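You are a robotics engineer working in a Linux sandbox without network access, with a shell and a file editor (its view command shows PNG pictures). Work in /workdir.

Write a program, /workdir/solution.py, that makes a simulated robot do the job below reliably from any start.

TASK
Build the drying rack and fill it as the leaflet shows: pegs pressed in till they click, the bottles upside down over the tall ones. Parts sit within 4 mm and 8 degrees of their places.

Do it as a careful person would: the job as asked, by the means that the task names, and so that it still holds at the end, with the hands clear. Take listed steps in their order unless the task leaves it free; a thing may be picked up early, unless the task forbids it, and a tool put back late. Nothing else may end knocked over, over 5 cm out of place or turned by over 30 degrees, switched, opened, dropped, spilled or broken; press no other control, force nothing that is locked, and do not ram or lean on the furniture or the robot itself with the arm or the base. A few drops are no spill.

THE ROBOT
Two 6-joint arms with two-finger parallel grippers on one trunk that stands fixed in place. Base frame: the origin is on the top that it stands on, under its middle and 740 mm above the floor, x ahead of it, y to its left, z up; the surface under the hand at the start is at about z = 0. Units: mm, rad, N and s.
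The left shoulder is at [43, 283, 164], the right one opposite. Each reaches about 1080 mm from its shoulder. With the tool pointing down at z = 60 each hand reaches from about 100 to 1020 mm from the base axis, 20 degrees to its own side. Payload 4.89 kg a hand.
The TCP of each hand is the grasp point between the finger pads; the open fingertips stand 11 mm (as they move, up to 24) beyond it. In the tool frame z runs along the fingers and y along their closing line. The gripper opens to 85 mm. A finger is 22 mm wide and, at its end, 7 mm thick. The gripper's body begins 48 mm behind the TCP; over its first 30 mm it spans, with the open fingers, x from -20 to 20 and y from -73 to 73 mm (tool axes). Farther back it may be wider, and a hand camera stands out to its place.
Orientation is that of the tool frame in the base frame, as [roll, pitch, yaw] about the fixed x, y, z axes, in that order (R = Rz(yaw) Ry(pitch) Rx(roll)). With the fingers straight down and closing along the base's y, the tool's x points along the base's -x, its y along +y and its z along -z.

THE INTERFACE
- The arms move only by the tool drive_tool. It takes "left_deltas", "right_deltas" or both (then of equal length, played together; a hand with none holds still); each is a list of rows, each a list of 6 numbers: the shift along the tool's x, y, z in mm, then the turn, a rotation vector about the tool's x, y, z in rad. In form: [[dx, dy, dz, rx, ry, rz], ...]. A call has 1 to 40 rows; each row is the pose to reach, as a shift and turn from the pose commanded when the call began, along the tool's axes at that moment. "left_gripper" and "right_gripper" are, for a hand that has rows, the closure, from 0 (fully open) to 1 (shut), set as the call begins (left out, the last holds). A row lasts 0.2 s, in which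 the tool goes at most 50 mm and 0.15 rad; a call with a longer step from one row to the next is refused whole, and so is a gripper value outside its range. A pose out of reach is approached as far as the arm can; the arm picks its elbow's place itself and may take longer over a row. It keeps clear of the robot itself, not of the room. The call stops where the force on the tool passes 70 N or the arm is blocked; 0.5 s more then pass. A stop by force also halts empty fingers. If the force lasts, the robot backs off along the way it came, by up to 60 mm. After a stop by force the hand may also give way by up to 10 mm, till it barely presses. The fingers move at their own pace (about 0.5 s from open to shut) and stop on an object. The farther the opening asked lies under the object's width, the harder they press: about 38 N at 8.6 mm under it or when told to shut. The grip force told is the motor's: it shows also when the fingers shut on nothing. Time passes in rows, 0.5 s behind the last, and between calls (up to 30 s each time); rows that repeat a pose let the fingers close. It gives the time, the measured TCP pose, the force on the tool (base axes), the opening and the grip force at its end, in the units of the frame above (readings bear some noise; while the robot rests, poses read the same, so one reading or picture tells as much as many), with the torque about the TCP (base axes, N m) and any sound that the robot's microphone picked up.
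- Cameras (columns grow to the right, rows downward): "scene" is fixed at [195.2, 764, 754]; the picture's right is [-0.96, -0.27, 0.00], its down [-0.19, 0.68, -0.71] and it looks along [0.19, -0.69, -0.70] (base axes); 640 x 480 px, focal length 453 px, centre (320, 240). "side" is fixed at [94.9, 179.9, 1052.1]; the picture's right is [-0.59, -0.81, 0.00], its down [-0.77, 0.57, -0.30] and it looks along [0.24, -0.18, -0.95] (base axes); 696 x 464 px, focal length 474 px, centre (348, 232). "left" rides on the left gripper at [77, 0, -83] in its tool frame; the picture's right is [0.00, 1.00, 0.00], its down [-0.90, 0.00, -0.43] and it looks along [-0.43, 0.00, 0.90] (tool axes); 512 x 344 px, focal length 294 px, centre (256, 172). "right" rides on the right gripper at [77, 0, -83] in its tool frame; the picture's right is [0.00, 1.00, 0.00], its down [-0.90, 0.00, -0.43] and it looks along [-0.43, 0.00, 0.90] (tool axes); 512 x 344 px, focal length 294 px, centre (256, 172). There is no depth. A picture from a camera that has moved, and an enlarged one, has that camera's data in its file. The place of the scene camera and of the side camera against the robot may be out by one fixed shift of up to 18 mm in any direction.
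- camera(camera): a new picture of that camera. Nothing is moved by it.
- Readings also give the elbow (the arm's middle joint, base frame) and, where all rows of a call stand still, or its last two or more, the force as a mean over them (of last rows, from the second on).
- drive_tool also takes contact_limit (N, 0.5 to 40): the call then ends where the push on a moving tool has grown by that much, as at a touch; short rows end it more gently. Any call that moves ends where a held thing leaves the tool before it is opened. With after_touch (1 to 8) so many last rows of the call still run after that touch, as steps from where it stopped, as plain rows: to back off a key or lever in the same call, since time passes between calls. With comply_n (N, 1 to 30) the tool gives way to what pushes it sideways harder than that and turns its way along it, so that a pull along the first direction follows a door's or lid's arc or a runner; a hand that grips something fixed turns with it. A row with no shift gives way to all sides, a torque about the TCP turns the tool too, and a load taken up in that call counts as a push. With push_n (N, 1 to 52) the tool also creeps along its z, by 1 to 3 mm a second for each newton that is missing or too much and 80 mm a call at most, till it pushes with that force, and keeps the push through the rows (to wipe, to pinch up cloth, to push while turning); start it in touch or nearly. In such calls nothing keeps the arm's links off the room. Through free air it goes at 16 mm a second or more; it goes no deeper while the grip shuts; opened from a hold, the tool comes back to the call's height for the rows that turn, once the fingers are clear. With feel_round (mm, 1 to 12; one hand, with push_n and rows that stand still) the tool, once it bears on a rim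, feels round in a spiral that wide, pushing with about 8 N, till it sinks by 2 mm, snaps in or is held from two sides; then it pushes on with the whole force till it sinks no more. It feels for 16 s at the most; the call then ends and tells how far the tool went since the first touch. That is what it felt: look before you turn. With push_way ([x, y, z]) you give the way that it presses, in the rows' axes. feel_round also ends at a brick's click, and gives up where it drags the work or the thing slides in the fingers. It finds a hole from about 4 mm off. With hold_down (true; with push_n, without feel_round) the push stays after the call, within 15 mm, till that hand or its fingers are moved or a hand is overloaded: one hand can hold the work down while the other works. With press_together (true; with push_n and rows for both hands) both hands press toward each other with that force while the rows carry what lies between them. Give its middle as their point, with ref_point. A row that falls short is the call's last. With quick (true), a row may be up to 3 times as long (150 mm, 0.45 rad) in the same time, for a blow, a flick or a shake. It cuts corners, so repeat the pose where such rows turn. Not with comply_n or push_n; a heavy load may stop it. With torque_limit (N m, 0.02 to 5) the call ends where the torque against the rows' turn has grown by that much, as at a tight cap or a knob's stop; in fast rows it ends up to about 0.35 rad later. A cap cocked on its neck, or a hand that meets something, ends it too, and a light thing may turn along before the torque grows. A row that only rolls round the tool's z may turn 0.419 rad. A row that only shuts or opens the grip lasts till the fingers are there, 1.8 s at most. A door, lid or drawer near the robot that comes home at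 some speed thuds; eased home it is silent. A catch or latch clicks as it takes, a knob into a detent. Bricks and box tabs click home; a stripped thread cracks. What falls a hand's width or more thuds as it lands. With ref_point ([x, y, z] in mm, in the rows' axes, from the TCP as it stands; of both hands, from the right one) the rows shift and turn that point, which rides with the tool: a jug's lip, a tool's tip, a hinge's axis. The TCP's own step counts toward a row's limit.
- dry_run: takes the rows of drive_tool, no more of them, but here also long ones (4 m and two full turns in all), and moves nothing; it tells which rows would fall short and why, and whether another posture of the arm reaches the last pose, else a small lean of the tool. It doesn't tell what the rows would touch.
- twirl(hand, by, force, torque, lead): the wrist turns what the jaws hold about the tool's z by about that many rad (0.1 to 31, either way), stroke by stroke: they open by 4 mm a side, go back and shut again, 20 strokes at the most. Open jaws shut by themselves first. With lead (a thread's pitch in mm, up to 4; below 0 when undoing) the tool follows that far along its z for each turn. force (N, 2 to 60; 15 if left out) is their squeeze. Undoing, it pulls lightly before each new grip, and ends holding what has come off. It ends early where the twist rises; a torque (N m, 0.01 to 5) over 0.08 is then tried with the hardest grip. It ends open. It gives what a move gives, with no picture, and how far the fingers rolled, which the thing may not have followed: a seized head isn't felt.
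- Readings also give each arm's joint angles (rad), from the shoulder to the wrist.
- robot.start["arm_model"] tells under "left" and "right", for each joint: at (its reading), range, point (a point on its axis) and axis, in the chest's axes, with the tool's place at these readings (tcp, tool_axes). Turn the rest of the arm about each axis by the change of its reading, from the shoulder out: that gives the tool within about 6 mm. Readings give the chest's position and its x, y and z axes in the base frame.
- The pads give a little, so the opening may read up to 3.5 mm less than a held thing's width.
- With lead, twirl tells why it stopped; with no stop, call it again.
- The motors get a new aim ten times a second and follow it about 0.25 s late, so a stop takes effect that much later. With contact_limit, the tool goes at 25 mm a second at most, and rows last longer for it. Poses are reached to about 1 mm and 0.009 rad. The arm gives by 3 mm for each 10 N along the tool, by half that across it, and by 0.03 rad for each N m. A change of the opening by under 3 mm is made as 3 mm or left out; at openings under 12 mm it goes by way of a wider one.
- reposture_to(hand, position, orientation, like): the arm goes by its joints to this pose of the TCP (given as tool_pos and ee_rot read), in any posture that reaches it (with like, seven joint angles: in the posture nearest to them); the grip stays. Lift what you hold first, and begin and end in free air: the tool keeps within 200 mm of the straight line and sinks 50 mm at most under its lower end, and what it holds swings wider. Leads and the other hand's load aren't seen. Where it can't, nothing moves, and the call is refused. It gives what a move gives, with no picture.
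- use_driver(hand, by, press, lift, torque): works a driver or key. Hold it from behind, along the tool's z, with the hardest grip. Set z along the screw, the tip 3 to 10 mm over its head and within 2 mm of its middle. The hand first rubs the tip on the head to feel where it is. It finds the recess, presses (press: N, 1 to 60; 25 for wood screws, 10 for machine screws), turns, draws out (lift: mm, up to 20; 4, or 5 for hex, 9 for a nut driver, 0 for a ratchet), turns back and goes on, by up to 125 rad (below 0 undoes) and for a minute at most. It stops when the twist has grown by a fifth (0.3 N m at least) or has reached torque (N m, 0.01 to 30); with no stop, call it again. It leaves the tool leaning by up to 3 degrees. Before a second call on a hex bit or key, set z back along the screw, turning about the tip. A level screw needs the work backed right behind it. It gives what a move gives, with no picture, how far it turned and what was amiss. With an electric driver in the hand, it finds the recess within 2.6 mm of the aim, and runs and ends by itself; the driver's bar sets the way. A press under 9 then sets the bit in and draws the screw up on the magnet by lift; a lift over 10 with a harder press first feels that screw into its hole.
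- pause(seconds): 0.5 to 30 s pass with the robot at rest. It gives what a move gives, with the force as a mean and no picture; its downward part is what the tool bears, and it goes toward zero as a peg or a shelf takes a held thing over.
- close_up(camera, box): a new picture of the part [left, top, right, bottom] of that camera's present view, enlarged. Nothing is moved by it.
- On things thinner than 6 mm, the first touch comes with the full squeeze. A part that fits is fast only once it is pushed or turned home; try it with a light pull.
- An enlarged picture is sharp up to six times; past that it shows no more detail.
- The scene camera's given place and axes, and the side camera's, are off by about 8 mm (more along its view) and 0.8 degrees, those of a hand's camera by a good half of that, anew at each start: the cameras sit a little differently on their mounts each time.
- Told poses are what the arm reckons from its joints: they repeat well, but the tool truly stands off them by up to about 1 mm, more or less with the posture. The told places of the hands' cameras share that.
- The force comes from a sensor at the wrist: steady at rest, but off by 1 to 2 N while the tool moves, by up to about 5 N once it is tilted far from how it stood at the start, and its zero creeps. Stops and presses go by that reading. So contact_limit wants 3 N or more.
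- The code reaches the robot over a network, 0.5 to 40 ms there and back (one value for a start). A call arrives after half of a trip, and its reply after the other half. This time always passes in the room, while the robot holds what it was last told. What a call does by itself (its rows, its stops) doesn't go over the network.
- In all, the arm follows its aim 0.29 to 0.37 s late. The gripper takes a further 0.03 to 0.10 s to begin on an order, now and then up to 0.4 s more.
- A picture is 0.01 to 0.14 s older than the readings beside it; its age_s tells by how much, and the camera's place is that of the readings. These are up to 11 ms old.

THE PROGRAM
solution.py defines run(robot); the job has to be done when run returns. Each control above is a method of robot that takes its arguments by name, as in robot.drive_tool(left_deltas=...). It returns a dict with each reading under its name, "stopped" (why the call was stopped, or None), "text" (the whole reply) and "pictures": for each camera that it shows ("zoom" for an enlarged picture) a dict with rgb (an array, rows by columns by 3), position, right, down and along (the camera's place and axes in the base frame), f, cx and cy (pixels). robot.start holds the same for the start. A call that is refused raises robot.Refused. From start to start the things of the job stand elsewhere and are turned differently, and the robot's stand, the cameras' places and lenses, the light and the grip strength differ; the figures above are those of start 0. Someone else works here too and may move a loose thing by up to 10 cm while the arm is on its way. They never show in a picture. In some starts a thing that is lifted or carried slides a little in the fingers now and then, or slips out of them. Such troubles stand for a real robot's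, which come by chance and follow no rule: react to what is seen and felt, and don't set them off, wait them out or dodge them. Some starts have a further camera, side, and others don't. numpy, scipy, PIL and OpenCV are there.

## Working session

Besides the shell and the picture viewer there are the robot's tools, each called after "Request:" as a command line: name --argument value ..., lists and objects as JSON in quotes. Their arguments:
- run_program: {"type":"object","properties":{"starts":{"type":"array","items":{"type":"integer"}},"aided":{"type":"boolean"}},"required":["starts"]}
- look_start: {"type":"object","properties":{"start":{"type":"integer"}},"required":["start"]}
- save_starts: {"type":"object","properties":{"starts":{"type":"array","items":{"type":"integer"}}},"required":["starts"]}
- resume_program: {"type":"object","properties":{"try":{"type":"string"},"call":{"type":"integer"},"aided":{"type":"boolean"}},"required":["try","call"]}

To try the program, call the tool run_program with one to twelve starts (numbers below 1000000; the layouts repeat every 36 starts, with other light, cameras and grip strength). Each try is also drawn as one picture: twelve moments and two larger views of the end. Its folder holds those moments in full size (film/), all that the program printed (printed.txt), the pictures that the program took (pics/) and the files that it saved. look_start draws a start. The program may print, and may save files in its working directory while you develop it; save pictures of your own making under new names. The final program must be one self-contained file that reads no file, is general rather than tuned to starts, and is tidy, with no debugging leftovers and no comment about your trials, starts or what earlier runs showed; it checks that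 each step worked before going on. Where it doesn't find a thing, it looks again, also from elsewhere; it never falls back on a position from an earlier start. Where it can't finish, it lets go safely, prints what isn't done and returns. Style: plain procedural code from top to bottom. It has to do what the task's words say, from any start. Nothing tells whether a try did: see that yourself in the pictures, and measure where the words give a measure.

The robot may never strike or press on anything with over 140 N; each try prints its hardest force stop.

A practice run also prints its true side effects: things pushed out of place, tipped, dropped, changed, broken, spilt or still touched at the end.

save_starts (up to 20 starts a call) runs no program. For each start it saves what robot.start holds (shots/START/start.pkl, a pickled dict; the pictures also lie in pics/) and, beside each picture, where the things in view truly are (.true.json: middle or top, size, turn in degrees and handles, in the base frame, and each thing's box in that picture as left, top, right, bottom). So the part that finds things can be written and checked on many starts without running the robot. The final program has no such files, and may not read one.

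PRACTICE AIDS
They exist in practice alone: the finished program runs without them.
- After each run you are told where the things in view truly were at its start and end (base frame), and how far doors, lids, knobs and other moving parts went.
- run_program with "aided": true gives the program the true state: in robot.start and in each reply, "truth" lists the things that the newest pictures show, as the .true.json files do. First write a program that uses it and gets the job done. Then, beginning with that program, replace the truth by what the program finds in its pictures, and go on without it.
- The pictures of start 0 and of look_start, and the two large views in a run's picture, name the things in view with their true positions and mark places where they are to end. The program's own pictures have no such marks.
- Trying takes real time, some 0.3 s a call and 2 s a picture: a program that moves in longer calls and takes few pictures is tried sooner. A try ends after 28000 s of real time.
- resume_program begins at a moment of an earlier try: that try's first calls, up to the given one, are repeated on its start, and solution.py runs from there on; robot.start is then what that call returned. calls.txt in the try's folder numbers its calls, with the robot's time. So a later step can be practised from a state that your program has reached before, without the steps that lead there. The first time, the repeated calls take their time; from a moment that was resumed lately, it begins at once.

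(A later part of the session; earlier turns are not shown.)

```bash
cd /workdir && cat dev/p1_geometry.py dev/p2_motion.py
```

```text
"""Build the drying rack as the leaflet shows and fill it.

The hand cameras are calibrated on the sockets of the deck. Every part is then found by its colour and
outline, gripped, passed to the other hand if it has to be turned over, put in, and looked at again.
Lengths are in mm; poses are 4 x 4 matrices in the base frame.
"""
import collections
import functools
import itertools

import cv2
import numpy as np
from scipy.optimize import least_squares
from scipy.spatial.transform import Rotation

X, Y, Z = np.eye(3)
HANDS = ("left", "right")
OTHER = {"left": "right", "right": "left"}

# Parts as (height, radius) outlines about the axis that points up in the finished rack.
OUTLINES = {
    "green peg": [(0, 2.7), (1, 3.6), (8, 3.6), (8, 6.1), (80, 6.1), (86, 3.5)],
    "yellow peg": [(0, 2.7), (1, 3.6), (8, 3.6), (8, 6.5), (42, 6.4), (48, 3.6)],
    "holder": [(0, 16.25), (61.5, 16.25)],
    "collar": [(0, 19.7), (18, 19.7), (18, 16.2), (0, 16.2), (0, 19.7)],
    "seal": [(0, 19.7), (6, 19.7), (6, 14.3), (0, 14.3), (0, 19.7)],
    "bottle": [(0, 16.0), (14, 16.0), (18, 19.6), (24, 22.0), (109, 22.0), (112, 19.5)],
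    "brush": [(0, 8.0), (85, 8.0), (85, 10.7), (124, 10.9), (128, 2.0)],
}
LENGTH = {kind: max(h for h, _ in outline) for kind, outline in OUTLINES.items()}
RADIUS = {kind: max(r for _, r in outline) for kind, outline in OUTLINES.items()}
RINGS = ("collar", "seal")
SLIM = ("green peg", "yellow peg", "brush")
BRISTLES = 84.0
MOUTHS = {"bottle": [(-1, 12.5)], "holder": [(1, 13.2)], "collar": [(1, 16.2), (1, 19.7), (-1, 16.2), (-1, 19.7)]}
SOCKET = [(0, 7.75), (7.8, 7.75)]

# For each kind of part: the width that the fingers meet, how far under it they are sent, the heights between
# which they may bear, how much of that they must cover, and how far the part is lowered straight into place.
WIDTH = {"deck": 8.4, "green peg": 12.2, "yellow peg": 13.0, "holder": 32.5, "collar": 39.4, "seal": 39.4,
         "bottle": 44.0, "brush": 21.5}
SQUEEZE = {"deck": 9, "green peg": 13, "yellow peg": 13, "holder": 7, "collar": 7, "seal": 14, "bottle": 7,
           "brush": 7}
SHANK = {"green peg": (9, 80), "yellow peg": (8, 42), "holder": (0, 61), "collar": (0, 18), "bottle": (24, 109),
         "brush": (86, 124)}
LEAST_BITE = {"green peg": 8, "yellow peg": 6, "holder": 12, "collar": 8, "bottle": 12, "brush": 15}
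LEAD_IN = {"deck": 30, "green peg": 25, "yellow peg": 25, "holder": 25, "collar": 62, "seal": 54, "bottle": 100,
           "brush": 75}

# How high above its place a part may come to a touch, and the parts that fit too closely to go in by sight alone.
SEATED = {"deck": 2.0, "holder": 3.0, "collar": 6.0, "seal": 3.5, "bottle": 10.0, "brush": 20.0}
TIGHT = ("deck", "green peg", "yellow peg", "holder")

# How high above its place a peg stands once its stud has entered the hole, and where it rests before the click.
STUD_ENTERED, DETENT = 5.8, 3.7

# By how many degrees the tool may be off the top of a part that it puts in.
MOST_PITCH = {kind: 30 if "peg" in kind else 55 for kind in WIDTH}

# The slopes of its axis, in degrees, at which a part may be put down on the board, the steadiest first.
STEADY = {"deck": (90,), **dict.fromkeys(RINGS, (90, -90, 60, -60, 40, -40, 20, -20)),
          **dict.fromkeys(SLIM, (0, 20, -20, 40, -40, 60, -60)),
          **dict.fromkeys(("holder", "bottle"), (90, -90, 0, 20, -20, 40, -40, 60, -60))}

# The deck, from the middle of its upper face, with x toward the green row.
DECK_HALF = (71.5, 111.5)
DECK_THICKNESS = 5.6
DECK_LEVEL = 23.6
SOCKET_HEIGHT = 7.8
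YELLOW_SOCKETS = [(-42, 81), (-42, 27), (-42, -27), (-42, -81)]
GREEN_SOCKETS = [(40, 84), (40, 26), (40, -32)]
SOCKET_TOPS = np.array([(x, y, SOCKET_HEIGHT) for x, y in YELLOW_SOCKETS + GREEN_SOCKETS])
HOLDER_SEAT = (40, -85)
TAB = ((-6, 2.4), (-22, 22), (0, 30.4))
SEATS = {"deck": [(0, 0)], "green peg": GREEN_SOCKETS, "yellow peg": YELLOW_SOCKETS, "holder": [HOLDER_SEAT],
         "collar": YELLOW_SOCKETS[:2], "seal": YELLOW_SOCKETS[2:], "bottle": GREEN_SOCKETS, "brush": [HOLDER_SEAT]}
STEPS = [(kind, seat) for kind, seats in SEATS.items() for seat in seats]

# The tray, and the board that it is fixed on, from the middle of the tray at table level.
TRAY_HALF = (75.6, 115.5)
TRAY_RIM = 26.0
BOARD = ((-126, 186), (-402, 402), (0, 6))
STANDS = ([(-95, 195 + 55 * i, 10.7, 16) for i in range(4)] + [(-90, -170 - 55 * i, 10.7, 16) for i in range(3)]
          + [(62, -335, 13.5, 22)])
RAILS = [((-27, 17), (y - 12, y + 12), (6, 14)) for y in (-180, -255)]
CHOCKS = [((-83, 83), (-42, 42), (6, 16)), ((-42, 42), (-123, 123), (6, 16))]
FURNITURE = [((410, 900), (-2000, 2000), (-100, 2000)), ((363, 900), (345, 2000), (305, 2000)),
             ((85, 900), (-2000, -620), (490, 2000)), ((85, 900), (-2000, 2000), (880, 2000))]
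UNEXPLORED = [((480, 900), (-400, 450), (0, 290)), ((680, 900), (-2000, 2000), (0, 2000)),
              ((350, 900), (-2000, -490), (490, 2000)), ((630, 900), (225, 2000), (305, 2000))]
SEARCH_SPOTS = [(330, 130), (300, 440), (130, 260), (330, -180), (380, -480), (130, -260), (520, -330), (500, 420),
                (130, 0), (200, -650), (200, 650)]
LEAFLET_MIDDLE, LEAFLET_FACING = (282, 0, 138), (-268, 0, 145)
ABOVE_THINGS = 135.0
BLOCKS = {"deck": (DECK_HALF, -2.5, 0), "tray": (TRAY_HALF, 6, TRAY_RIM), "leaflet": ((152, 210), -2, 0),
          "board": ((154, 400), 0, 6)}

# A colour lies within bounds on redness, yellowness and lightness: each row, ending in a constant, is above 0.
COLOURS = {
    "yellow": [(-18, 7, 0, -1.5), (0, 7, 0, -3.0), (15, 0, 0, 0.6)],
    "green": [(-12, 0, 0, -0.5), (3, 7, 0, -0.7)],
    "teal": [(-15, 0, 0, -1.7), (-3, -7, 0, 0.7)],
    "orange": [(15, -4.8, 0, -0.9), (-3, 9, 0, -3.3)],
    "pink": [(10, -4, 0, -0.9), (3, -9, 0, 3.3)],
    "blue": [(-8, -10, 0, 0.5), (25, -5, 0, 1.2), (0, 0, 5, -1.8)],
    "shaded blue": [(0, -15, -4.5, 6.9), (25, -5, 0, 1.2), (0, 0, 8, -2.4)],
    "black": [(0, -4.5, -9, 5.0), (15, 0, 0, 1.0)],
    "white": [(0, -12, 0, 1.6), (0, 0, 4, -3.0), (20, 0, 0, 1.0)],
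}
COLOUR = {"green peg": "green", "yellow peg": "yellow", "holder": "teal", "collar": "black", "seal": "orange",
          "bottle": "blue", "brush": "pink", "deck": "white", "tray": "teal", "leaflet": "white", "board": None}
WOOD = np.array([1.3, 1.0, 0.66])
GLARE = 240
PICTURE = np.array([512.0, 344.0])
ROUND = np.array([(np.cos(a), np.sin(a), 0) for a in np.arange(24) * np.pi / 12])

# The right arm; the left one is its mirror image.
SHOULDER = np.array([60.0, -420.0, 164.0])
UPPER_ARM, FOREARM, SIDE_STEP, WRIST, TOOL = 425.0, 392.0, 134.0, 100.0, 242.0
JOINT_LOW = np.array([-2.9, -1.6, 0.45, -1.08, 0.3, -2.98])
JOINT_HIGH = np.array([2.9, 1.9, 2.8, 4.7, 2.8, 2.98])
JOINT_LEVERS = np.array([750.0, 750.0, 550.0, 330.0, 280.0, 110.0])
LIMB_RADII = np.array([60.0, 61.0, 52.0, 59.0, 42.0, 42.0, 42.0, 41.0])
LIMB_BERTHS = np.array([2.0, 2.0, 15.0, 22.0, 22.0, 22.0, 22.0, 22.0])
SHOULDER_BERTH = 18.0
FULL_GAP = 85.0
FAR = 130.0
PARKED = [np.array([pan, -0.35, 1.85, 1.5, 1.57, 0.0]) for pan in (-0.35, -1.3, -2.5)]

job = {}


class Trouble(Exception):
    """A step has not worked out; it may be tried again."""


class Impasse(Exception):
    """The job cannot go on."""


# ---------------------------------------------------------------- poses

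def unit(v):
    return np.asarray(v, float) / np.linalg.norm(v, axis=-1, keepdims=True)


def frame(place, z=Z, x=X):
    """The pose at a place with this z axis, its x axis as near to x as can be."""
    z = unit(z)
    y = np.cross(z, x)
    y = unit(y if np.linalg.norm(y) > 1e-6 else np.cross(z, np.roll(x, 1)))
    pose = np.eye(4)
    pose[:3] = np.column_stack([np.cross(y, z), y, z, place])
    return pose


def turn(vector, place=(0, 0, 0)):
    """The pose of a rotation vector and a place; also of many at once."""
    rotation = Rotation.from_rotvec(vector).as_matrix()
    pose = np.zeros(rotation.shape[:-2] + (4, 4))
    pose[..., :3, :3], pose[..., :3, 3], pose[..., 3, 3] = rotation, place, 1
    return pose


def shifted(pose, by):
    pose = np.array(pose)
    pose[..., :3, 3] += by
    return pose


def apply(pose, points):
    return np.asarray(points, float) @ np.swapaxes(pose[..., :3, :3], -1, -2) + pose[..., None, :3, 3]


def steps(start, ends):
    """The shifts and rotation vectors from one pose to others, along its own axes."""
    relative = np.linalg.inv(start) @ ends
    return relative[..., :3, 3], Rotation.from_matrix(relative[..., :3, :3]).as_rotvec()


def angle(a, b):
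    return np.degrees(np.arccos(np.clip(np.dot(unit(a), unit(b)), -1, 1)))


def straight(start, end, step=45.0):
    """Poses on the straight way to the end pose."""
    shift, rotation = steps(start, end)
    count = int(max(np.linalg.norm(shift) / step, np.linalg.norm(rotation) / 0.14)) + 1
    shares = np.linspace(0, 1, count + 1)[1:, None]
    return start @ turn(shares * rotation, shares * shift)


# ---------------------------------------------------------------- kinematics

def mirror(hand):
    return np.array([1.0, -1.0 if hand == "left" else 1.0, 1.0, 1.0])


def forward(hand, joints):
    """The tool pose, and the two ends of each limb from the base to the gripper."""
    q = [np.asarray(joints, float)[..., i, None] for i in range(6)]
    out, side = np.cos(q[0]) * X + np.sin(q[0]) * Y, np.cos(q[0]) * Y - np.sin(q[0]) * X
    shoulder = SHOULDER + 0 * out
    elbow = shoulder + UPPER_ARM * (np.sin(q[1]) * out + np.cos(q[1]) * Z)
    wrist = elbow + FOREARM * (np.sin(q[1] + q[2]) * out + np.cos(q[1] + q[2]) * Z)
    pitch = q[1] + q[2] - q[3]
    link = np.cos(pitch) * out - np.sin(pitch) * Z
    z = np.cos(q[4]) * side - np.sin(q[4]) * (np.cos(pitch) * Z + np.sin(pitch) * out)
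    x = -np.cos(q[5]) * link - np.sin(q[5]) * np.cross(z, link)
    knee = wrist + SIDE_STEP * side
    hub = knee + WRIST * link
    pose = np.zeros(z.shape[:-1] + (4, 4))
    pose[..., :3, :], pose[..., 3, 3] = np.stack([x, np.cross(z, x), z, hub + TOOL * z], -1), 1
    limbs = [(shoulder - 160 * Z, shoulder + 8 * Z), (shoulder, shoulder + 150 * side),
             (shoulder + 138 * side, elbow + 138 * side), (elbow + 150 * side, elbow + 20 * side),
             (elbow + 7 * side, wrist + 7 * side), (wrist - 12 * side, knee), (knee - 18 * link, hub),
             (hub - 18 * z, hub + 110 * z)]
    flip = mirror(hand)
    return pose * np.outer(flip, flip), np.stack([np.stack(ends, -2) for ends in limbs], -3) * flip[:3]


def inverse(hand, pose):
    """The joint angles for a tool pose with the elbow up; not a number where it is out of reach."""
    pose = pose * np.outer(mirror(hand), mirror(hand))
    x, z = pose[..., :3, 0], pose[..., :3, 2]
    hub = pose[..., :3, 3] - TOOL * z - SHOULDER
    with np.errstate(invalid="ignore"):
        pan = np.arctan2(hub[..., 1], hub[..., 0]) - np.arcsin(SIDE_STEP / np.hypot(hub[..., 0], hub[..., 1]))
        out = np.cos(pan)[..., None] * X + np.sin(pan)[..., None] * Y
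        pitch = np.arctan2(-(z * out).sum(-1), -z[..., 2])
        link = np.cos(pitch)[..., None] * out - np.sin(pitch)[..., None] * Z
        wrist = hub - WRIST * link
        ahead, up = (wrist * out).sum(-1), wrist[..., 2]
        elbow = np.arccos((ahead ** 2 + up ** 2 - UPPER_ARM ** 2 - FOREARM ** 2) / (2 * UPPER_ARM * FOREARM))
        lift = np.arctan2(ahead, up) - np.arctan2(FOREARM * np.sin(elbow), UPPER_ARM + FOREARM * np.cos(elbow))
        bend = (lift + elbow - pitch + 1.3) % (2 * np.pi) - 1.3
        swing = np.arccos((z * np.cross(Z, out)).sum(-1))
        roll = np.arctan2(-(x * np.cross(z, link)).sum(-1), -(x * link).sum(-1))
    return np.stack([pan, lift, elbow, bend, swing, roll], -1)


def in_range(joints):
    return ((joints > JOINT_LOW) & (joints < JOINT_HIGH)).all(-1)


def tool(hand):
    rotation = Rotation.from_euler("xyz", job["now"][hand + "_ee_rot"])
    return turn(rotation.as_rotvec(), job["now"][hand + "_tool_pos"])


def posture(hand):
    return np.delete(job["now"][hand + "_joint angles"], 2)


def force_on(hand):
    return np.array(job["now"][hand + "_contact_force"])


def gap(hand):
    return job["now"][hand + "_finger_gap"]


def fingertip(opening):
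    """How far the fingertips stand beyond the TCP at this opening."""
    return np.sqrt(57.5 ** 2 - (opening / 2 - 5.7) ** 2) - 33.3


# ---------------------------------------------------------------- room for the arms

def box(pose, spans):
    """A solid as one row: middle, axes, half sizes, whether it is round, and the thickness of its skin."""
    spans = np.array(spans, float)
    return np.r_[apply(pose, [spans.mean(1)])[0], pose[:3, :3].T.ravel(), np.diff(spans)[:, 0] / 2, 0, 0]


def cylinder(start, end, radius, skin=0.0):
    start, end = np.asarray(start, float), np.asarray(end, float)
    axes = frame(start, end - start)[:3, :3]
    return np.r_[(start + end) / 2, axes.T.ravel(), radius, radius, np.linalg.norm(end - start) / 2, 1, skin]


CAMERA = frame((77, 0, -83), (-0.4302, 0, 0.9028), Y)
MAST = [cylinder((0, 0, 0), (0, 0, 70), 48), box(np.eye(4), ((-105, 68), (-20, 20), (75, 105))),
        cylinder((0, 0, 97), (-170, 0, 870), 0, 20), cylinder((-170, 0, 800), (-170, 0, 930), 0, 70)]
FEET = [cylinder((SHOULDER[0], y, low), (SHOULDER[0], y, high), radius, 10)
        for y in (SHOULDER[1], -SHOULDER[1]) for low, high, radius in ((0, 100, 73), (39, 85, 95))]


def distances(points, solids):
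    """The signed distance from each point to the nearest of the solids."""
    solids = np.array(solids).reshape(-1, 17)
    if points.size > 30000:
        return np.concatenate([distances(some, solids) for some in np.array_split(points, points.size // 15000)])
    low, high = points.reshape(-1, 3).min(0, initial=np.inf), points.reshape(-1, 3).max(0, initial=-np.inf)
    reach = (np.abs(solids[:, 3:12].reshape(-1, 3, 3)) * solids[:, 12:15, None]).sum(1) + solids[:, 16:] + FAR
    solids = solids[((solids[:, :3] + reach > low) & (solids[:, :3] - reach < high)).all(1)].astype(np.float32)
    if not len(solids):
        return np.full(points.shape[:-1], FAR)
    points = points.astype(np.float32)
    a, b, c = [np.abs(points @ solids[:, i:i + 3].T - (solids[:, :3] * solids[:, i:i + 3]).sum(1)) for i in (3, 6, 9)]
    is_round = solids[:, 15] > 0
    a = np.where(is_round, np.sqrt(a * a + b * b), a) - solids[:, 12]
    b = np.where(is_round, np.float32(-1e3), b - solids[:, 13])
    c = c - solids[:, 14]
    outside = np.sqrt(np.maximum(a, 0) ** 2 + np.maximum(b, 0) ** 2 + np.maximum(c, 0) ** 2)
    return (outside + np.minimum(np.maximum(np.maximum(a, b), c), 0) - solids[:, 16]).min(-1)


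def finger_boxes(opening):
    """The spans of the two pads and of the plates behind them, in the tool frame."""
    half, tip = opening / 2, fingertip(opening)
    return [((-width, width), sorted((side * (half + near), side * (half + far))), (tip - 40, tip - short))
            for side in (1, -1) for width, near, far, short in ((11, 0, 7.5, 0), (7.5, 7.5, 13, 4.5))]


@functools.lru_cache(64)
def hand_balls(opening):
    """Balls (x, y, z, radius) that cover the gripper and its camera, in the tool frame, without the fingers."""
    half, tip, shut = opening / 2, fingertip(opening), 1 - opening / FULL_GAP
    joint, crank = np.array([half + 24, tip - 52]), np.array([62 - 7 * shut, -87 + 24 * shut])
    knuckle, root = np.array([half + 8, tip - 47]), np.array([13, -77])
    balls = [(80, 0, -98, 22), (52, 0, -115, 10), (-42, 0, -92, 20), (-42, 0, -108, 20), (0, 0, -118, 40)]
    for side in (1, -1):
        balls += [(0, side * 14, -70, 22), (0, side * 28, -85, 20), (0, side * (half + 15), tip - 50, 13)]
        balls += [(x, side * y, z, 9) for x in (-6, 6) for y, z in np.linspace(joint, crank, 4)]
        balls += [(x, side * y, z, 7) for x in (-11, 11) for y, z in np.linspace(knuckle, root, 3, endpoint=False)]
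    return np.array(balls, float)


@functools.lru_cache(64)
def finger_points(opening):
    """Points along the edges and faces of the fingers, as balls without a radius."""
    points = []
    for across, thick, along in finger_boxes(opening):
        points += itertools.product(np.linspace(*across, 5), thick, [along[1]], [0])
        points += itertools.product(np.linspace(*across, 3), thick, along[1] - np.array([5, 12, 22, 34]), [0])
    return np.array(points)


def part_balls(thing):
    """Balls that cover a part, in its own frame."""
    if thing["kind"] == "deck":
        return np.array([(x, y, 0, 14) for x in np.linspace(-62, 62, 5) for y in np.linspace(-102, 102, 8)])
    length, radius = LENGTH[thing["kind"]], RADIUS[thing["kind"]]
    end = max(length / 2 - 0.6 * radius, 0)
    return np.array([(0, 0, z, 1.1 * radius) for z in np.linspace(-end, end, int(length / radius) + 1)])


def part_solids(thing):
    pose = thing["pose"]
    if thing["kind"] == "deck":
        studs = [(x, y, 8.0) for x, y in YELLOW_SOCKETS + GREEN_SOCKETS] + [HOLDER_SEAT + (21.0,)]
        return ([box(pose, [(-h, h) for h in DECK_HALF] + [(-DECK_THICKNESS, 0)]),
                 box(pose, TAB)]
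                + [cylinder(*apply(pose, [(x, y, 0), (x, y, SOCKET_HEIGHT)]), r) for x, y, r in studs])
    if thing["kind"] == "tray":
        x, y = TRAY_HALF
        walls = [((-x, x), sorted((s * y, s * (y - 3)))) for s in (1, -1)]
        walls += [(sorted((s * x, s * (x - 3))), (-y, y)) for s in (1, -1)]
        return [box(pose, wall + ((6, TRAY_RIM),)) for wall in walls] + [box(pose, ((-x, x), (-y, y), (6, 12)))]
    if thing["kind"] == "leaflet":
        return [box(pose, [(-h - 3, h + 3) for h in BLOCKS["leaflet"][0]] + [(-130, 2)])]
    half = LENGTH[thing["kind"]] / 2
    return [cylinder(*apply(pose, [(0, 0, -half), (0, 0, half)]), RADIUS[thing["kind"]])]


def room_solids(but=None):
    """All that stands on the table, and the furniture. What is on the deck has left the table with it."""
    things = [thing for thing in job["things"] if thing is not but and ("seat" not in thing or known("deck"))]
    return job["fixtures"] + [solid for thing in things for solid in part_solids(thing)]


def gripper_solids(pose, opening):
    balls = hand_balls(opening)
    solids = [np.r_[middle, np.eye(3).ravel(), 0, 0, 0, 0, radius]
              for middle, radius in zip(apply(pose, balls[:, :3]), balls[:, 3])]
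    return solids + [box(pose, spans) for spans in finger_boxes(opening)]


def limb_distances(points, ends):
    """The distance of points to the middle line of a limb, for many postures at once."""
    along = (ends[:, 1] - ends[:, 0])[:, None]
    offset = points - ends[:, :1]
    share = np.clip((offset * along).sum(-1) / (along * along).sum(-1), 0, 1)
    return np.linalg.norm(offset - share[..., None] * along, axis=-1)


def arm_balls(hand, joints, opening, load=None):
    """Balls that cover an arm in many postures: their middles and radii, the limb of each, and the limbs' ends."""
    pose, limbs = forward(hand, np.atleast_2d(joints))
    counts = (0, 3, 9, 3, 10, 4, 4, 4)
    groups = [hand_balls(opening), finger_points(opening)]
    if load is not None:
        balls = part_balls(load)
        groups.append(np.column_stack([apply(load["grip"], balls[:, :3]), balls[:, 3]]))
    middles = [np.linspace(limbs[:, i, 0], limbs[:, i, 1], count, axis=1) for i, count in enumerate(counts)]
    middles += [apply(pose, balls[:, :3]) for balls in groups]
    radii = np.concatenate([np.repeat(LIMB_RADII, counts)] + [balls[:, 3] for balls in groups])
    limb = np.repeat(np.arange(len(middles)), [m.shape[1] for m in middles])
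    return np.concatenate(middles, 1), radii, limb, limbs


def leeway(hand, joints, opening, room, other=None, load=None, travelling=False):
    """By how many mm each posture keeps its safe distances; below zero where it does not.

    The columns are for the room, the arm itself, the two groups of solids of the other arm, and the height.
    A travelling arm keeps wide of everything, and high enough to pass over any part, wherever that may be put.
    """
    points, radii, limb, limbs = arm_balls(hand, joints, opening, load)
    margin = np.where(limb < 8, 10.0, np.where(limb == 8, 4.0, 0.8)) + 8.0 * travelling
    margin[limb == 1], margin[limb == 2] = SHOULDER_BERTH, 3.0
    free = np.full((len(points), 5), 100.0)
    free[:, 0] = (distances(points, room) - radii - margin).min(1)
    free[:, 1] = (distances(points[:, limb > 3], FEET) - radii[limb > 3] - 0.8).min(1)
    for own, first, safe in ((0, 4, 22), (1, 4, 24), (2, 5, 40), (4, 8, 20)):
        far = limb >= first
        apart = limb_distances(points[:, far], limbs[:, own]) - radii[far] - LIMB_RADII[own] - safe
        free[:, 1] = np.minimum(free[:, 1], apart.min(1))
    if other is not None:
        free[:, 2] = (distances(points, other[0]) - radii - 22).min(1)
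        free[:, 3] = (distances(points, other[1]) - radii - np.where(limb < 8, 22, margin)).min(1)
    if travelling:
        free[:, 4] = (points[..., 2] - radii)[:, limb > 3].min(1) - ABOVE_THINGS
    return free


def other_arm(hand, joints=None, opening=None):
    """The solids of the camera mast and the other arm; and, apart from them, of its gripper and its load."""
    other = OTHER[hand]
    pose, limbs = forward(other, posture(other) if joints is None else joints)
    gripper, load = gripper_solids(pose, opening or gap(other)), job["load"][other]
    if load is not None and opening is None:
        gripper += part_solids({"kind": load["kind"], "pose": pose @ load["grip"]})
    return MAST + [cylinder(*ends, 0, radius) for ends, radius in zip(limbs, LIMB_RADII + LIMB_BERTHS)], gripper


def effort(start, joints):
    """About how many seconds it takes from one posture to others."""
    return np.linalg.norm((joints - start) * np.array([2.4, 2.0, 1.6, 1.4, 1.4, 1.3]), axis=-1)


def way_is_free(start, end, check):
    count = int(np.linalg.norm((end - start) * JOINT_LEVERS) / 18) + 2
    way = np.linspace(start, end, count)[1:]
    return all(check(way[first::4]).all() for first in (2, 0, 1, 3) if len(way) > first)


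def find_way(hand, goal, opening):
    """Postures that lead an arm to the goal through free room, by two growing trees where need be; or None."""
    start, room, other = posture(hand), room_solids(), other_arm(hand)

    def free_by(joints):
        return leeway(hand, joints, opening, room, other, job["load"][hand], travelling=True)

    ends = np.array([start, goal])
    slack = np.minimum(free_by(ends), 0) - 1

    def check(joints):
        away = np.linalg.norm((joints - ends[:, None]) * JOINT_LEVERS, axis=-1)[..., None]
        needed = slack[:, None] + np.maximum(away - 60, 0) * np.array([0.1, 0.03, 0.05, 0.1, 0.25])
        return (free_by(joints) >= np.minimum(needed.min(0), 0)).all(1)

    if way_is_free(start, goal, check):
        return [start, goal]
    random = job["random"]
    trees = [[(start, [start])], [(goal, [goal])]]
    for attempt in range(400):
        growing, facing = trees[attempt % 2], trees[1 - attempt % 2]
        aim = start + random.random() * (goal - start) + random.normal(size=6) * min(0.25 + attempt / 150, 1.0)
        node, way = min(growing, key=lambda entry: effort(entry[0], aim))
        aim = np.clip(node + (aim - node) * min(1, 1.5 / effort(node, aim)), JOINT_LOW + 0.15, JOINT_HIGH - 0.1)
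        if not (check(aim[None])[0] and way_is_free(node, aim, check)):
            continue
        growing.append((aim, way + [aim]))
        node, rest = min(facing, key=lambda entry: effort(entry[0], aim))
        if way_is_free(aim, node, check):
            way = (way + [aim] + rest[::-1])[::-1 if attempt % 2 else 1]
            short = [0]
            while short[-1] < len(way) - 1:
                short.append(next(i for i in range(len(way) - 1, short[-1], -1)
                                  if i == short[-1] + 1 or way_is_free(way[short[-1]], way[i], check)))
            return [way[i] for i in short]
    return None


# ---------------------------------------------------------------- moving

def drive(hand, poses, opening=None, **options):
    """Play poses as rows; tells why the call stopped, or None."""
    options[hand + "_deltas"] = np.hstack(steps(tool(hand), np.array(poses))).tolist()
    if opening is not None:
        options[hand + "_gripper"] = float(np.clip(1 - opening / FULL_GAP, 0, 1))
    job["now"] = job["robot"].drive_tool(**options)
    job["clicked"] |= "snap" in job["now"]["text"] or "click" in job["now"]["text"]
    return job["now"]["stopped"]


def play(hand, poses, opening=None):
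    """Follow poses through free air; tells whether the tool has arrived."""
    poses = list(poses) + [poses[-1]] * 2
    while poses:
        poses[:1] = straight(tool(hand), poses[0], 48)
        too_far = np.linalg.norm(steps(tool(hand), np.array(poses[:40]))[1], axis=1) > 2.9
        count = np.argmax(too_far) if too_far.any() else len(too_far)
        rows, poses = poses[:count], poses[count:]
        stopped = drive(hand, rows, opening)
        if stopped:
            raise Trouble(f"the {hand} arm was stopped: {stopped}")
        shift, rotation = steps(tool(hand), rows[-1])
        if np.linalg.norm(shift) > 8 or np.linalg.norm(rotation) > 0.06:
            return False
    return True


def move(hand, poses, opening=None):
    """Go straight from one pose to the next."""
    poses = [tool(hand)] + list(poses)
    if not play(hand, np.concatenate([straight(a, b) for a, b in zip(poses, poses[1:])]), opening):
        raise Trouble(f"the {hand} arm fell short of its goal")


def align(hand, pose):
    """Move to a pose, and take out what error is left."""
    for _ in range(4):
        shift, rotation = steps(tool(hand), pose)
        if np.linalg.norm(shift) > 0.5 or np.linalg.norm(rotation) > 0.005:
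            move(hand, [pose])


def follow(hand, goal, opening=None):
    """Move an arm to a posture along a free way, at the pace that the rows allow; tells whether it got there."""
    way = find_way(hand, goal, max(gap(hand), opening or 0))
    if way is None:
        return False
    exact = inverse(hand, tool(hand))
    way[0] = exact if np.isfinite(exact).all() else way[0]
    fine = np.concatenate([np.linspace(a, b, int(effort(a, b) * 60) + 2) for a, b in zip(way, way[1:])])
    poses = forward(hand, fine)[0]
    shifts, rotations = steps(poses[:-1], poses[1:])
    pace = np.maximum(np.linalg.norm(shifts, axis=1) / 47, np.linalg.norm(rotations, axis=1) / 0.14)
    rows = np.r_[0, np.cumsum(np.maximum(pace, np.abs(np.diff(fine, axis=0)).max(1) / 0.2))]
    marks = np.linspace(0, rows[-1], int(rows[-1]) + 2)[1:]
    return play(hand, forward(hand, np.column_stack([np.interp(marks, rows, q) for q in fine.T]))[0], opening)


def parkings(hand):
    """The parked postures of an arm that its shoulder can swing to, past the things that stand beside it."""
    for parked in PARKED:
        sweep = np.linspace(np.r_[posture(hand)[0], parked[1:]], parked, 30)
        room = distances(forward(hand, sweep)[1][:, 1, 1], room_solids()) - LIMB_RADII[1]
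        if room.min() >= min(SHOULDER_BERTH, room[0]):
            yield parked


def try_travel(hand, goal, opening=None, parked=None):
    """Bring an arm to a posture, and tell whether it got there.

    The other arm is first brought to its own, and parked if it still bars the way.
    """
    other = OTHER[hand]
    postures = [posture(other) if parked is None else parked]
    for parked in itertools.chain(postures, parkings(other) if job["load"][other] is None else ()):
        if is_spared(hand, goal, parked, opening or gap(hand), -3):
            ready = (effort(posture(other), parked) < 0.1
                     or is_spared(other, parked, posture(hand), gap(other), -3) and follow(other, parked)
                     or follow(hand, PARKED[0]) and follow(other, parked))
            if ready and follow(hand, goal, opening):
                return True
    return False


def travel(hand, goal, opening=None, parked=None):
    if not try_travel(hand, goal, opening, parked):
        raise Trouble(f"there is no free way for the {hand} arm")


def is_spared(hand, joints, parked, opening, least=0):
    """Whether these postures of an arm keep clear of the other arm in its posture."""
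    return leeway(hand, joints, opening, [], other_arm(hand, parked), job["load"][hand])[:, 2:4].min() >= least


def aside(hand, joints, opening):
    """A posture of the other arm that leaves room for these postures: its present one or a parked one; or None."""
    postures = itertools.chain([posture(OTHER[hand])], parkings(OTHER[hand]))
    return next((parked for parked in postures if is_spared(hand, joints, parked, opening)), None)


def set_gap(hand, opening):
    drive(hand, [tool(hand)] * 2, opening)


def creep(hand, poses, limit=5.0):
    """Move slowly through poses, up to a touch; tells whether there was none."""
    poses = [tool(hand)] + list(poses)
    rows = np.concatenate([straight(a, b, 4.5) for a, b in zip(poses, poses[1:])])
    return not any(drive(hand, rows[first:first + 40], contact_limit=limit) for first in range(0, len(rows), 40))
```

```bash
cd /workdir && sed -n 1,360p dev/p6_handling.py
```

```text
# ---------------------------------------------------------------- looking round

def look_at(hand, thing):
    if thing["kind"] == "deck":
        return wide_view(hand)
    return near_view(hand, corners(part_solids(thing)[0]))


def unlike(views):
    """A dislike for camera poses that are turned like those of these views."""
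    def dislike(lenses):
        turns = [np.linalg.norm(steps(view["mount"], lenses)[1], axis=1) for view in views]
        return 8 * np.maximum(1.6 - np.min(turns, 0), 0) if views else 0
    return dislike


def look_round():
    """Scan one part of the table after another, beginning where a part was last lost."""
    spots, lost, job["lost"] = SEARCH_SPOTS, job["lost"], None
    if lost is not None:
        spots = [lost[:2]] + sorted(spots, key=lambda spot: np.linalg.norm(spot - lost[:2]))
    for tilt, (x, y) in itertools.product((0, 35, 55), spots):
        for hand in HANDS if y > 0 else HANDS[::-1]:
            if look_from(hand, (x, y, 0), 430, tilt):
                scan(wide_view(hand))
                yield
                break


def survey(least, kinds):
    """Look round till the place of every part of these kinds is known."""
    needed = collections.Counter(kind for kind, _ in STEPS if kind in kinds)
    for count, _ in zip(range(1, 2 * len(SEARCH_SPOTS)), look_round()):
        things = job["things"] + [load for load in job["load"].values() if load]
        if count >= least and not needed - collections.Counter(thing["kind"] for thing in things):
            break


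def look_closely(hand, thing):
    """Look at a loose part from the side, and make sure which way round it is."""
    axis = thing["pose"][:3, 2]
    if look_from(hand, place_of(thing), 230, 35, lambda lenses: 6 * np.abs(lenses[:, :3, 2] @ axis)):
        scan(wide_view(hand))
    if thing["kind"] == "holder" and look_from(hand, place_of(thing), 230, 45,
                                               lambda lenses: -12 * np.abs(lenses[:, :3, 2] @ axis)):
        scan(wide_view(hand))
    if thing["views"]:
        thing.update(right_way_round(thing, thing["views"]))


def find_workplace():
    """Find the tray with both cameras, and from it the board, the furniture and the leaflet."""
    job["fixtures"] = [box(np.eye(4), spans) for spans in UNEXPLORED]
    views, trays = [], []
    for hand in HANDS:
        for y in (150, 0, -150, 350, -350):
            view = look_from(hand, (330, -mirror(hand)[1] * y, 0), 500, 0) and wide_view(hand)
            tray = view and find_tray(view)
            if tray:
                balance_colours(view, tray)
                views.append(view)
                trays.append(tray["pose"])
                break
    if not trays:
        raise Trouble("the tray was not found")
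    set_fixtures(frame(np.mean(trays, 0)[:3, 3], Z, np.mean(trays, 0)[:3, 0]))
    job.update(things=[{"kind": "tray", "pose": job["board"]}], overview=views)
    find_leaflet([])
    for view in views:
        scan(view)


def reconcile(views, decks):
    """Correct a camera roughly, so that the decks found in its views become one; gives that one."""
    hand = views[0]["hand"]
    seen = [project(view, apply(deck["pose"], SOCKET_TOPS))[0] for view, deck in zip(views, decks)]

    def misfit(values):
        job["correction"][hand] = turn(values[3:6], values[:3])
        sockets = apply(decks[0]["pose"] @ turn(values[9:], values[6:9]), SOCKET_TOPS)
        return np.r_[np.subtract([project(view, sockets)[0] for view in views], seen).ravel(), values[:3] / 4]

    values = least_squares(misfit, np.zeros(12), x_scale=np.tile(np.repeat((1, 0.005), 3), 2)).x
    job["correction"][hand] = turn(values[3:6], values[:3])
    return dict(decks[0], pose=decks[0]["pose"] @ turn(values[9:], values[6:9]))


def calibrate(hand):
    """Learn how a camera sits on its mount from views of the deck from all round."""
    deck, sightings, before = known("deck")[0], [], job["correction"][hand]
    for distance, tilt in ((250, 0), (250, 30), (250, 30), (380, 0), (250, 30), (300, 15), (280, 30), (340, 15)):
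        if look_from(hand, place_of(deck), distance, tilt, unlike([view for view, _ in sightings])):
            view = wide_view(hand)
            sighted = find_deck(view, place_of(deck)[2])
            sightings += [(view, sighted)] if sighted else []
        if len(sightings) > 3:
            views, decks = zip(*sightings)
            found, doubt = reconcile(views, decks), (30, 30, 10, 0.05)
            if "seat" in deck:
                found["pose"] = frame(np.r_[place_of(found)[:2], DECK_LEVEL], Z, found["pose"][:3, 0])
                doubt = (30, 30, 0.25, 0.001)
            found = fit(found, views, (6, 5, 3, 2, 1.2, 1.2), doubt, calibrating=True)
            if all(fit(found, [view], (1.2,))["match"] > 0.8 * sighted["match"] for view, sighted in sightings):
                deck.update(found)
                job["calibrated"].add(hand)
                return
            job["correction"][hand], sightings = before, sightings[1:]
    if "views" in deck:
        forget(deck)
    raise Trouble(f"the {hand} camera could not be calibrated")


def measure_tray(hand):
    tray = known("tray")[0]
    for distance in (300, 350, 400):
        if look_from(hand, place_of(tray), distance, 0):
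            view = wide_view(hand)
            rough = find_tray(view) or tray
            found = fit(dict(rough, pose=shifted(rough["pose"], -place_of(rough) * Z)), [view],
                        (12, 8, 5, 3, 2, 1.2), (30, 30, 0.1, 0.001))
            if is_clear(found):
                tray.update(found)
                set_fixtures(tray["pose"])
                return


# ---------------------------------------------------------------- handling

def carried_over(pose, old, new):
    """A pose that goes along with a part from its old pose to its new one, but not with a spin of a round part."""
    ends = [thing["pose"] for thing in (old, new)]
    if new["kind"] != "deck":
        ends[1] = frame(ends[1][:3, 3], ends[1][:3, 2], ends[0][:3, 0])
    return ends[1] @ np.linalg.inv(ends[0]) @ pose


def agrees(one, other, mm, degrees):
    """Whether two poses of a part are that near to each other."""
    shift, rotation = steps(one["pose"], other["pose"])
    apart = angle(one["pose"][:3, 2], other["pose"][:3, 2])
    return np.linalg.norm(shift) < mm and (np.degrees(np.linalg.norm(rotation)) if one["kind"] == "deck" else apart) < degrees


def is_gripped(hand, kind, grip):
    """Whether the fingers hold a part. The soft seal is told by its spring alone, as its width gives."""
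    if kind == "seal" and width_in(kind, grip) == WIDTH[kind]:
        return job["now"][hand + "_grip_force"] > 0.7 and gap(hand) < WIDTH[kind] + 3
    return -4.5 < gap(hand) - width_in(kind, grip) < 3


def close_on(hand, pose, kind, grip):
    """Shut the fingers if they have reached their pose; tells whether they hold the part."""
    if np.linalg.norm((tool(hand) - pose)[:3, 3]) > 3:
        return False
    drive(hand, [tool(hand)] * 5, max(width_in(kind, grip) - SQUEEZE[kind], 0))
    return is_gripped(hand, kind, grip)


def in_grip(hand, thing):
    """The pose of a part in the frame of the tool, where the pads have brought it into the middle between them."""
    grip = np.linalg.inv(tool(hand)) @ thing["pose"]
    if thing["kind"] == "deck":
        return grip
    return frame(grip[:3, 3] * (1, 0, 1), grip[:3, 2] * ((0, 1, 0) if abs(grip[1, 2]) > 0.7 else (1, 0, 1)))


def note_grip(hand, thing):
    job["load"][hand] = {"kind": thing["kind"], "grip": in_grip(hand, thing)}


def lose(thing, why):
    """Give up what is known of the place of a part."""
    forget(thing)
    job["lost"] = place_of(thing)
    raise Trouble(f"the {thing['kind']} {why}")


def check_hold(hand):
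    part = held(hand)
    if not is_gripped(hand, part["kind"], job["load"][hand]["grip"]):
        job["load"][hand] = None
        lose(part, f"has slipped out of the {hand} hand")


def find_in_hand(hand, views):
    """The part that a hand holds, wherever it may have slid between the pads; or None."""
    expected, pivot = held(hand), tool(hand) @ turn(0 * Z, 12 * Z)
    best = fit(expected, views, (6, 4, 3, 2, 1.2, 1.2), (10, 10, 10, 0.2))
    for swing, slide in itertools.product((0, -0.3, 0.3, -0.6, 0.6), (0, 10, 20)):
        if best["match"] > 0.65:
            break
        pose = shifted(pivot @ turn(swing * Y) @ np.linalg.inv(pivot) @ expected["pose"], -slide * Z)
        found = fit(dict(expected, pose=pose), views, (8, 6, 4, 3, 2, 1.2, 1.2), (10, 10, 10, 0.2))
        best = found if found["match"] > best["match"] + 0.03 else best
    return best if best["match"] > 0.45 else None


def check_grip(hand, closely=False):
    """Make sure that a part has not slid in the fingers. If in doubt, the other hand looks at it from the side."""
    check_hold(hand)
    expected, watcher = held(hand), OTHER[hand]
    if expected["kind"] == "seal":
        return
    views = [look_at(hand, expected)]
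    found = fit(expected, views, (4, 2, 1.2, 1.2), (2, 2, 2, 0.05))
    if expected["kind"] != "deck":
        mm, degrees = (1.3, 1.5) if expected["kind"] in TIGHT else (2, 3)
        if not closely and found["match"] > 0.55 and agrees(expected, found, mm, degrees):
            return
        across = tool(hand)[:3, 1]
        if look_from(watcher, place_of(expected), 220, 65, lambda lenses: -8 * np.abs(lenses[:, :3, 2] @ across)):
            views.append(near_view(watcher, corners(part_solids(expected)[0]), 30))
    found = find_in_hand(hand, views)
    if found is None:
        lay_aside(hand)
        raise Trouble(f"it is not clear how the {expected['kind']} lies in the {hand} hand")
    note_grip(hand, found)
    if not agrees(expected, held(hand), 2.5, 3):
        raise Trouble(f"the {expected['kind']} has slid in the {hand} hand")


def in_the_way(kind, target):
    """The loose parts of a kind that lie where one of them is to go."""
    solids, balls = part_solids({"kind": kind, "pose": target}), part_balls({"kind": kind})
    return [part for part in loose(kind) if (distances(apply(part["pose"], balls[:, :3]), solids) < balls[:, 3]).any()]


def neighbours(point):
    """The loose parts round a point, the nearest first."""
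    def distance(part):
        return np.linalg.norm(place_of(part) - point)

    return sorted((part for part in loose() if 0 < distance(part) < 170), key=distance)


def way_to_remove(parts):
    """The first of some loose parts that can be taken away, and the way to do that; or None."""
    ways = ((part, plan(part, None)) for part in parts)
    return next((entry for entry in ways if entry[1] is not None), None)


def way_to_clear(thing, target):
    """The same for the loose parts that keep the hands from this one."""
    kept, others = job["things"], neighbours(place_of(thing))
    for count, other in enumerate(others, 1):
        forget(other)
        if plan(thing, target) is not None:
            job["things"] = kept
            return way_to_remove(others[:count][::-1])
    job["things"] = kept
    return None


def choose(kind, target):
    """A loose part of a kind, or else one that is in its way, and how to take it. The table is searched if need be."""
    for count, _ in enumerate(itertools.chain([None], look_round())):
        parts, last_resort = in_the_way(kind, target) or loose(kind), None
        for thing in sorted(parts, key=lambda thing: np.linalg.norm(place_of(thing) - target[:3, 3])):
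            settle(thing)
            way = plan(thing, target)
            if way is not None and way["use"] != "lay aside":
                return thing, way
            last_resort = last_resort or way and (thing, way)
        for thing in parts if count else ():
            last_resort = last_resort or way_to_clear(thing, target)
        if sum(way["use"] == "lay aside" for way in job["tried"]) > 2:
            crowd = [part for part in neighbours(target[:3, 3]) if part["kind"] != kind]
            last_resort = way_to_remove(crowd) or last_resort
        if last_resort:
            return last_resort
        job["tried"] = []
        for thing in parts:
            forget(thing)
            job["lost"] = place_of(thing)
    raise Impasse(f"no {kind} was found that can be taken")


def choose_with_care(kind, seat):
    """The same, after the hand that is to take the part has had a close look at it."""
    thing, way = choose(kind, place_for(kind, seat))
    for _ in range(4):
        seen, hand = thing, way["hand"]
        if hand not in job["calibrated"]:
            calibrate(hand)
        if kind == "deck":
            measure_tray(hand)
        look_closely(hand, thing)
        if not any(part is seen for part in loose()):
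            lose(seen, "is no longer where it was")
        thing, way = choose(kind, place_for(kind, seat))
        if thing is seen and way["hand"] == hand:
            break
    return thing, way


def take(needed, seat):
    """Pick up the part that is needed next."""
    thing, way = choose_with_care(needed, seat)
    kind, hand, pose, planned = thing["kind"], way["hand"], way["pose"], dict(thing)
    views, before = [view for view in thing["views"] if view["hand"] == hand][-2:], {id(part) for part in loose()}
    job["tried"].append(way)
    way["blame"] = 1
    travel(hand, way["joints"][-1], way["opening"], way["parked"])
    scan(wide_view(hand))
    new = [solid for part in loose() if id(part) not in before for solid in part_solids(part)]
    if leeway(hand, way["joints"], way["opening"], new)[:, 0].min() < 0:
        raise Trouble(f"something is in the way to the {kind}")
    for is_near in (False, True):
        path = lead_in(pose, way["rise"])
        halfway = np.argmax(np.linalg.norm((path - pose)[:, :3, 3], axis=1) > 45)
        if is_near:
            creep(hand, path[:halfway - 1:-1])
        views.append(look_at(hand, thing))
        if fit(thing, views[-1:], (4, 2, 1.5), (4, 4, 3, 0.1))["match"] < 0.5:
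            lose(thing, "is no longer where it was")
        thing.update(fit(thing, views, (3, 2, 1.2, 1.2)), views=views[-2:])
        pose = carried_over(way["pose"], planned, thing)
    if kind in TIGHT[1:]:
        thing.update(right_way_round(thing, views))
    if not agrees(planned, thing, 4, 8):
        way["blame"] = 0.4
        raise Trouble(f"the {kind} lies otherwise than it seemed")
    path = lead_in(pose, way["rise"])
    align(hand, path[halfway])
    creep(hand, path[halfway - 1::-1])
    if not close_on(hand, pose, kind, way["grip"]):
        set_gap(hand, way["opening"])
        creep(hand, lead_in(tool(hand), way["rise"])[1:-1], 15)
        lose(thing, "was missed by the fingers")
    way["blame"] = 0.5
    forget(thing)
    note_grip(hand, thing)
    move(hand, lead_in(tool(hand), way["rise"])[1:])
    check_hold(hand)


def hand_over(giver, meeting):
    """Pass a part to the other hand."""
    taker, kind = OTHER[giver], job["load"][giver]["kind"]
    travel(giver, meeting["giver"], None, aside(giver, meeting["giver"], gap(giver)))
    travel(taker, meeting["taker"], meeting["opening"])
    check_hold(giver)
    expected = held(giver)
    found = find_in_hand(giver, [look_at(giver, expected), look_at(taker, expected)])
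    if found is None or not agrees(expected, found, 4, 5):
        check_grip(giver, closely=True)
        raise Trouble(f"the {kind} was not clearly seen in the {giver} hand")
    found["pose"] = frame(place_of(found), (tool(giver) @ in_grip(giver, found))[:3, 2])
    pose = carried_over(tool(giver) @ meeting["relative"], expected, found)
    align(taker, shifted(pose, -55 * pose[:3, 2]))
    creep(taker, [pose])
    check_hold(giver)
    if not close_on(taker, pose, kind, meeting["grip"]):
        set_gap(taker, meeting["opening"])
        move(taker, [shifted(pose, -70 * pose[:3, 2])])
        raise Trouble(f"the {taker} hand has missed the {kind}")
    note_grip(taker, found)
    job["load"][giver] = None
```

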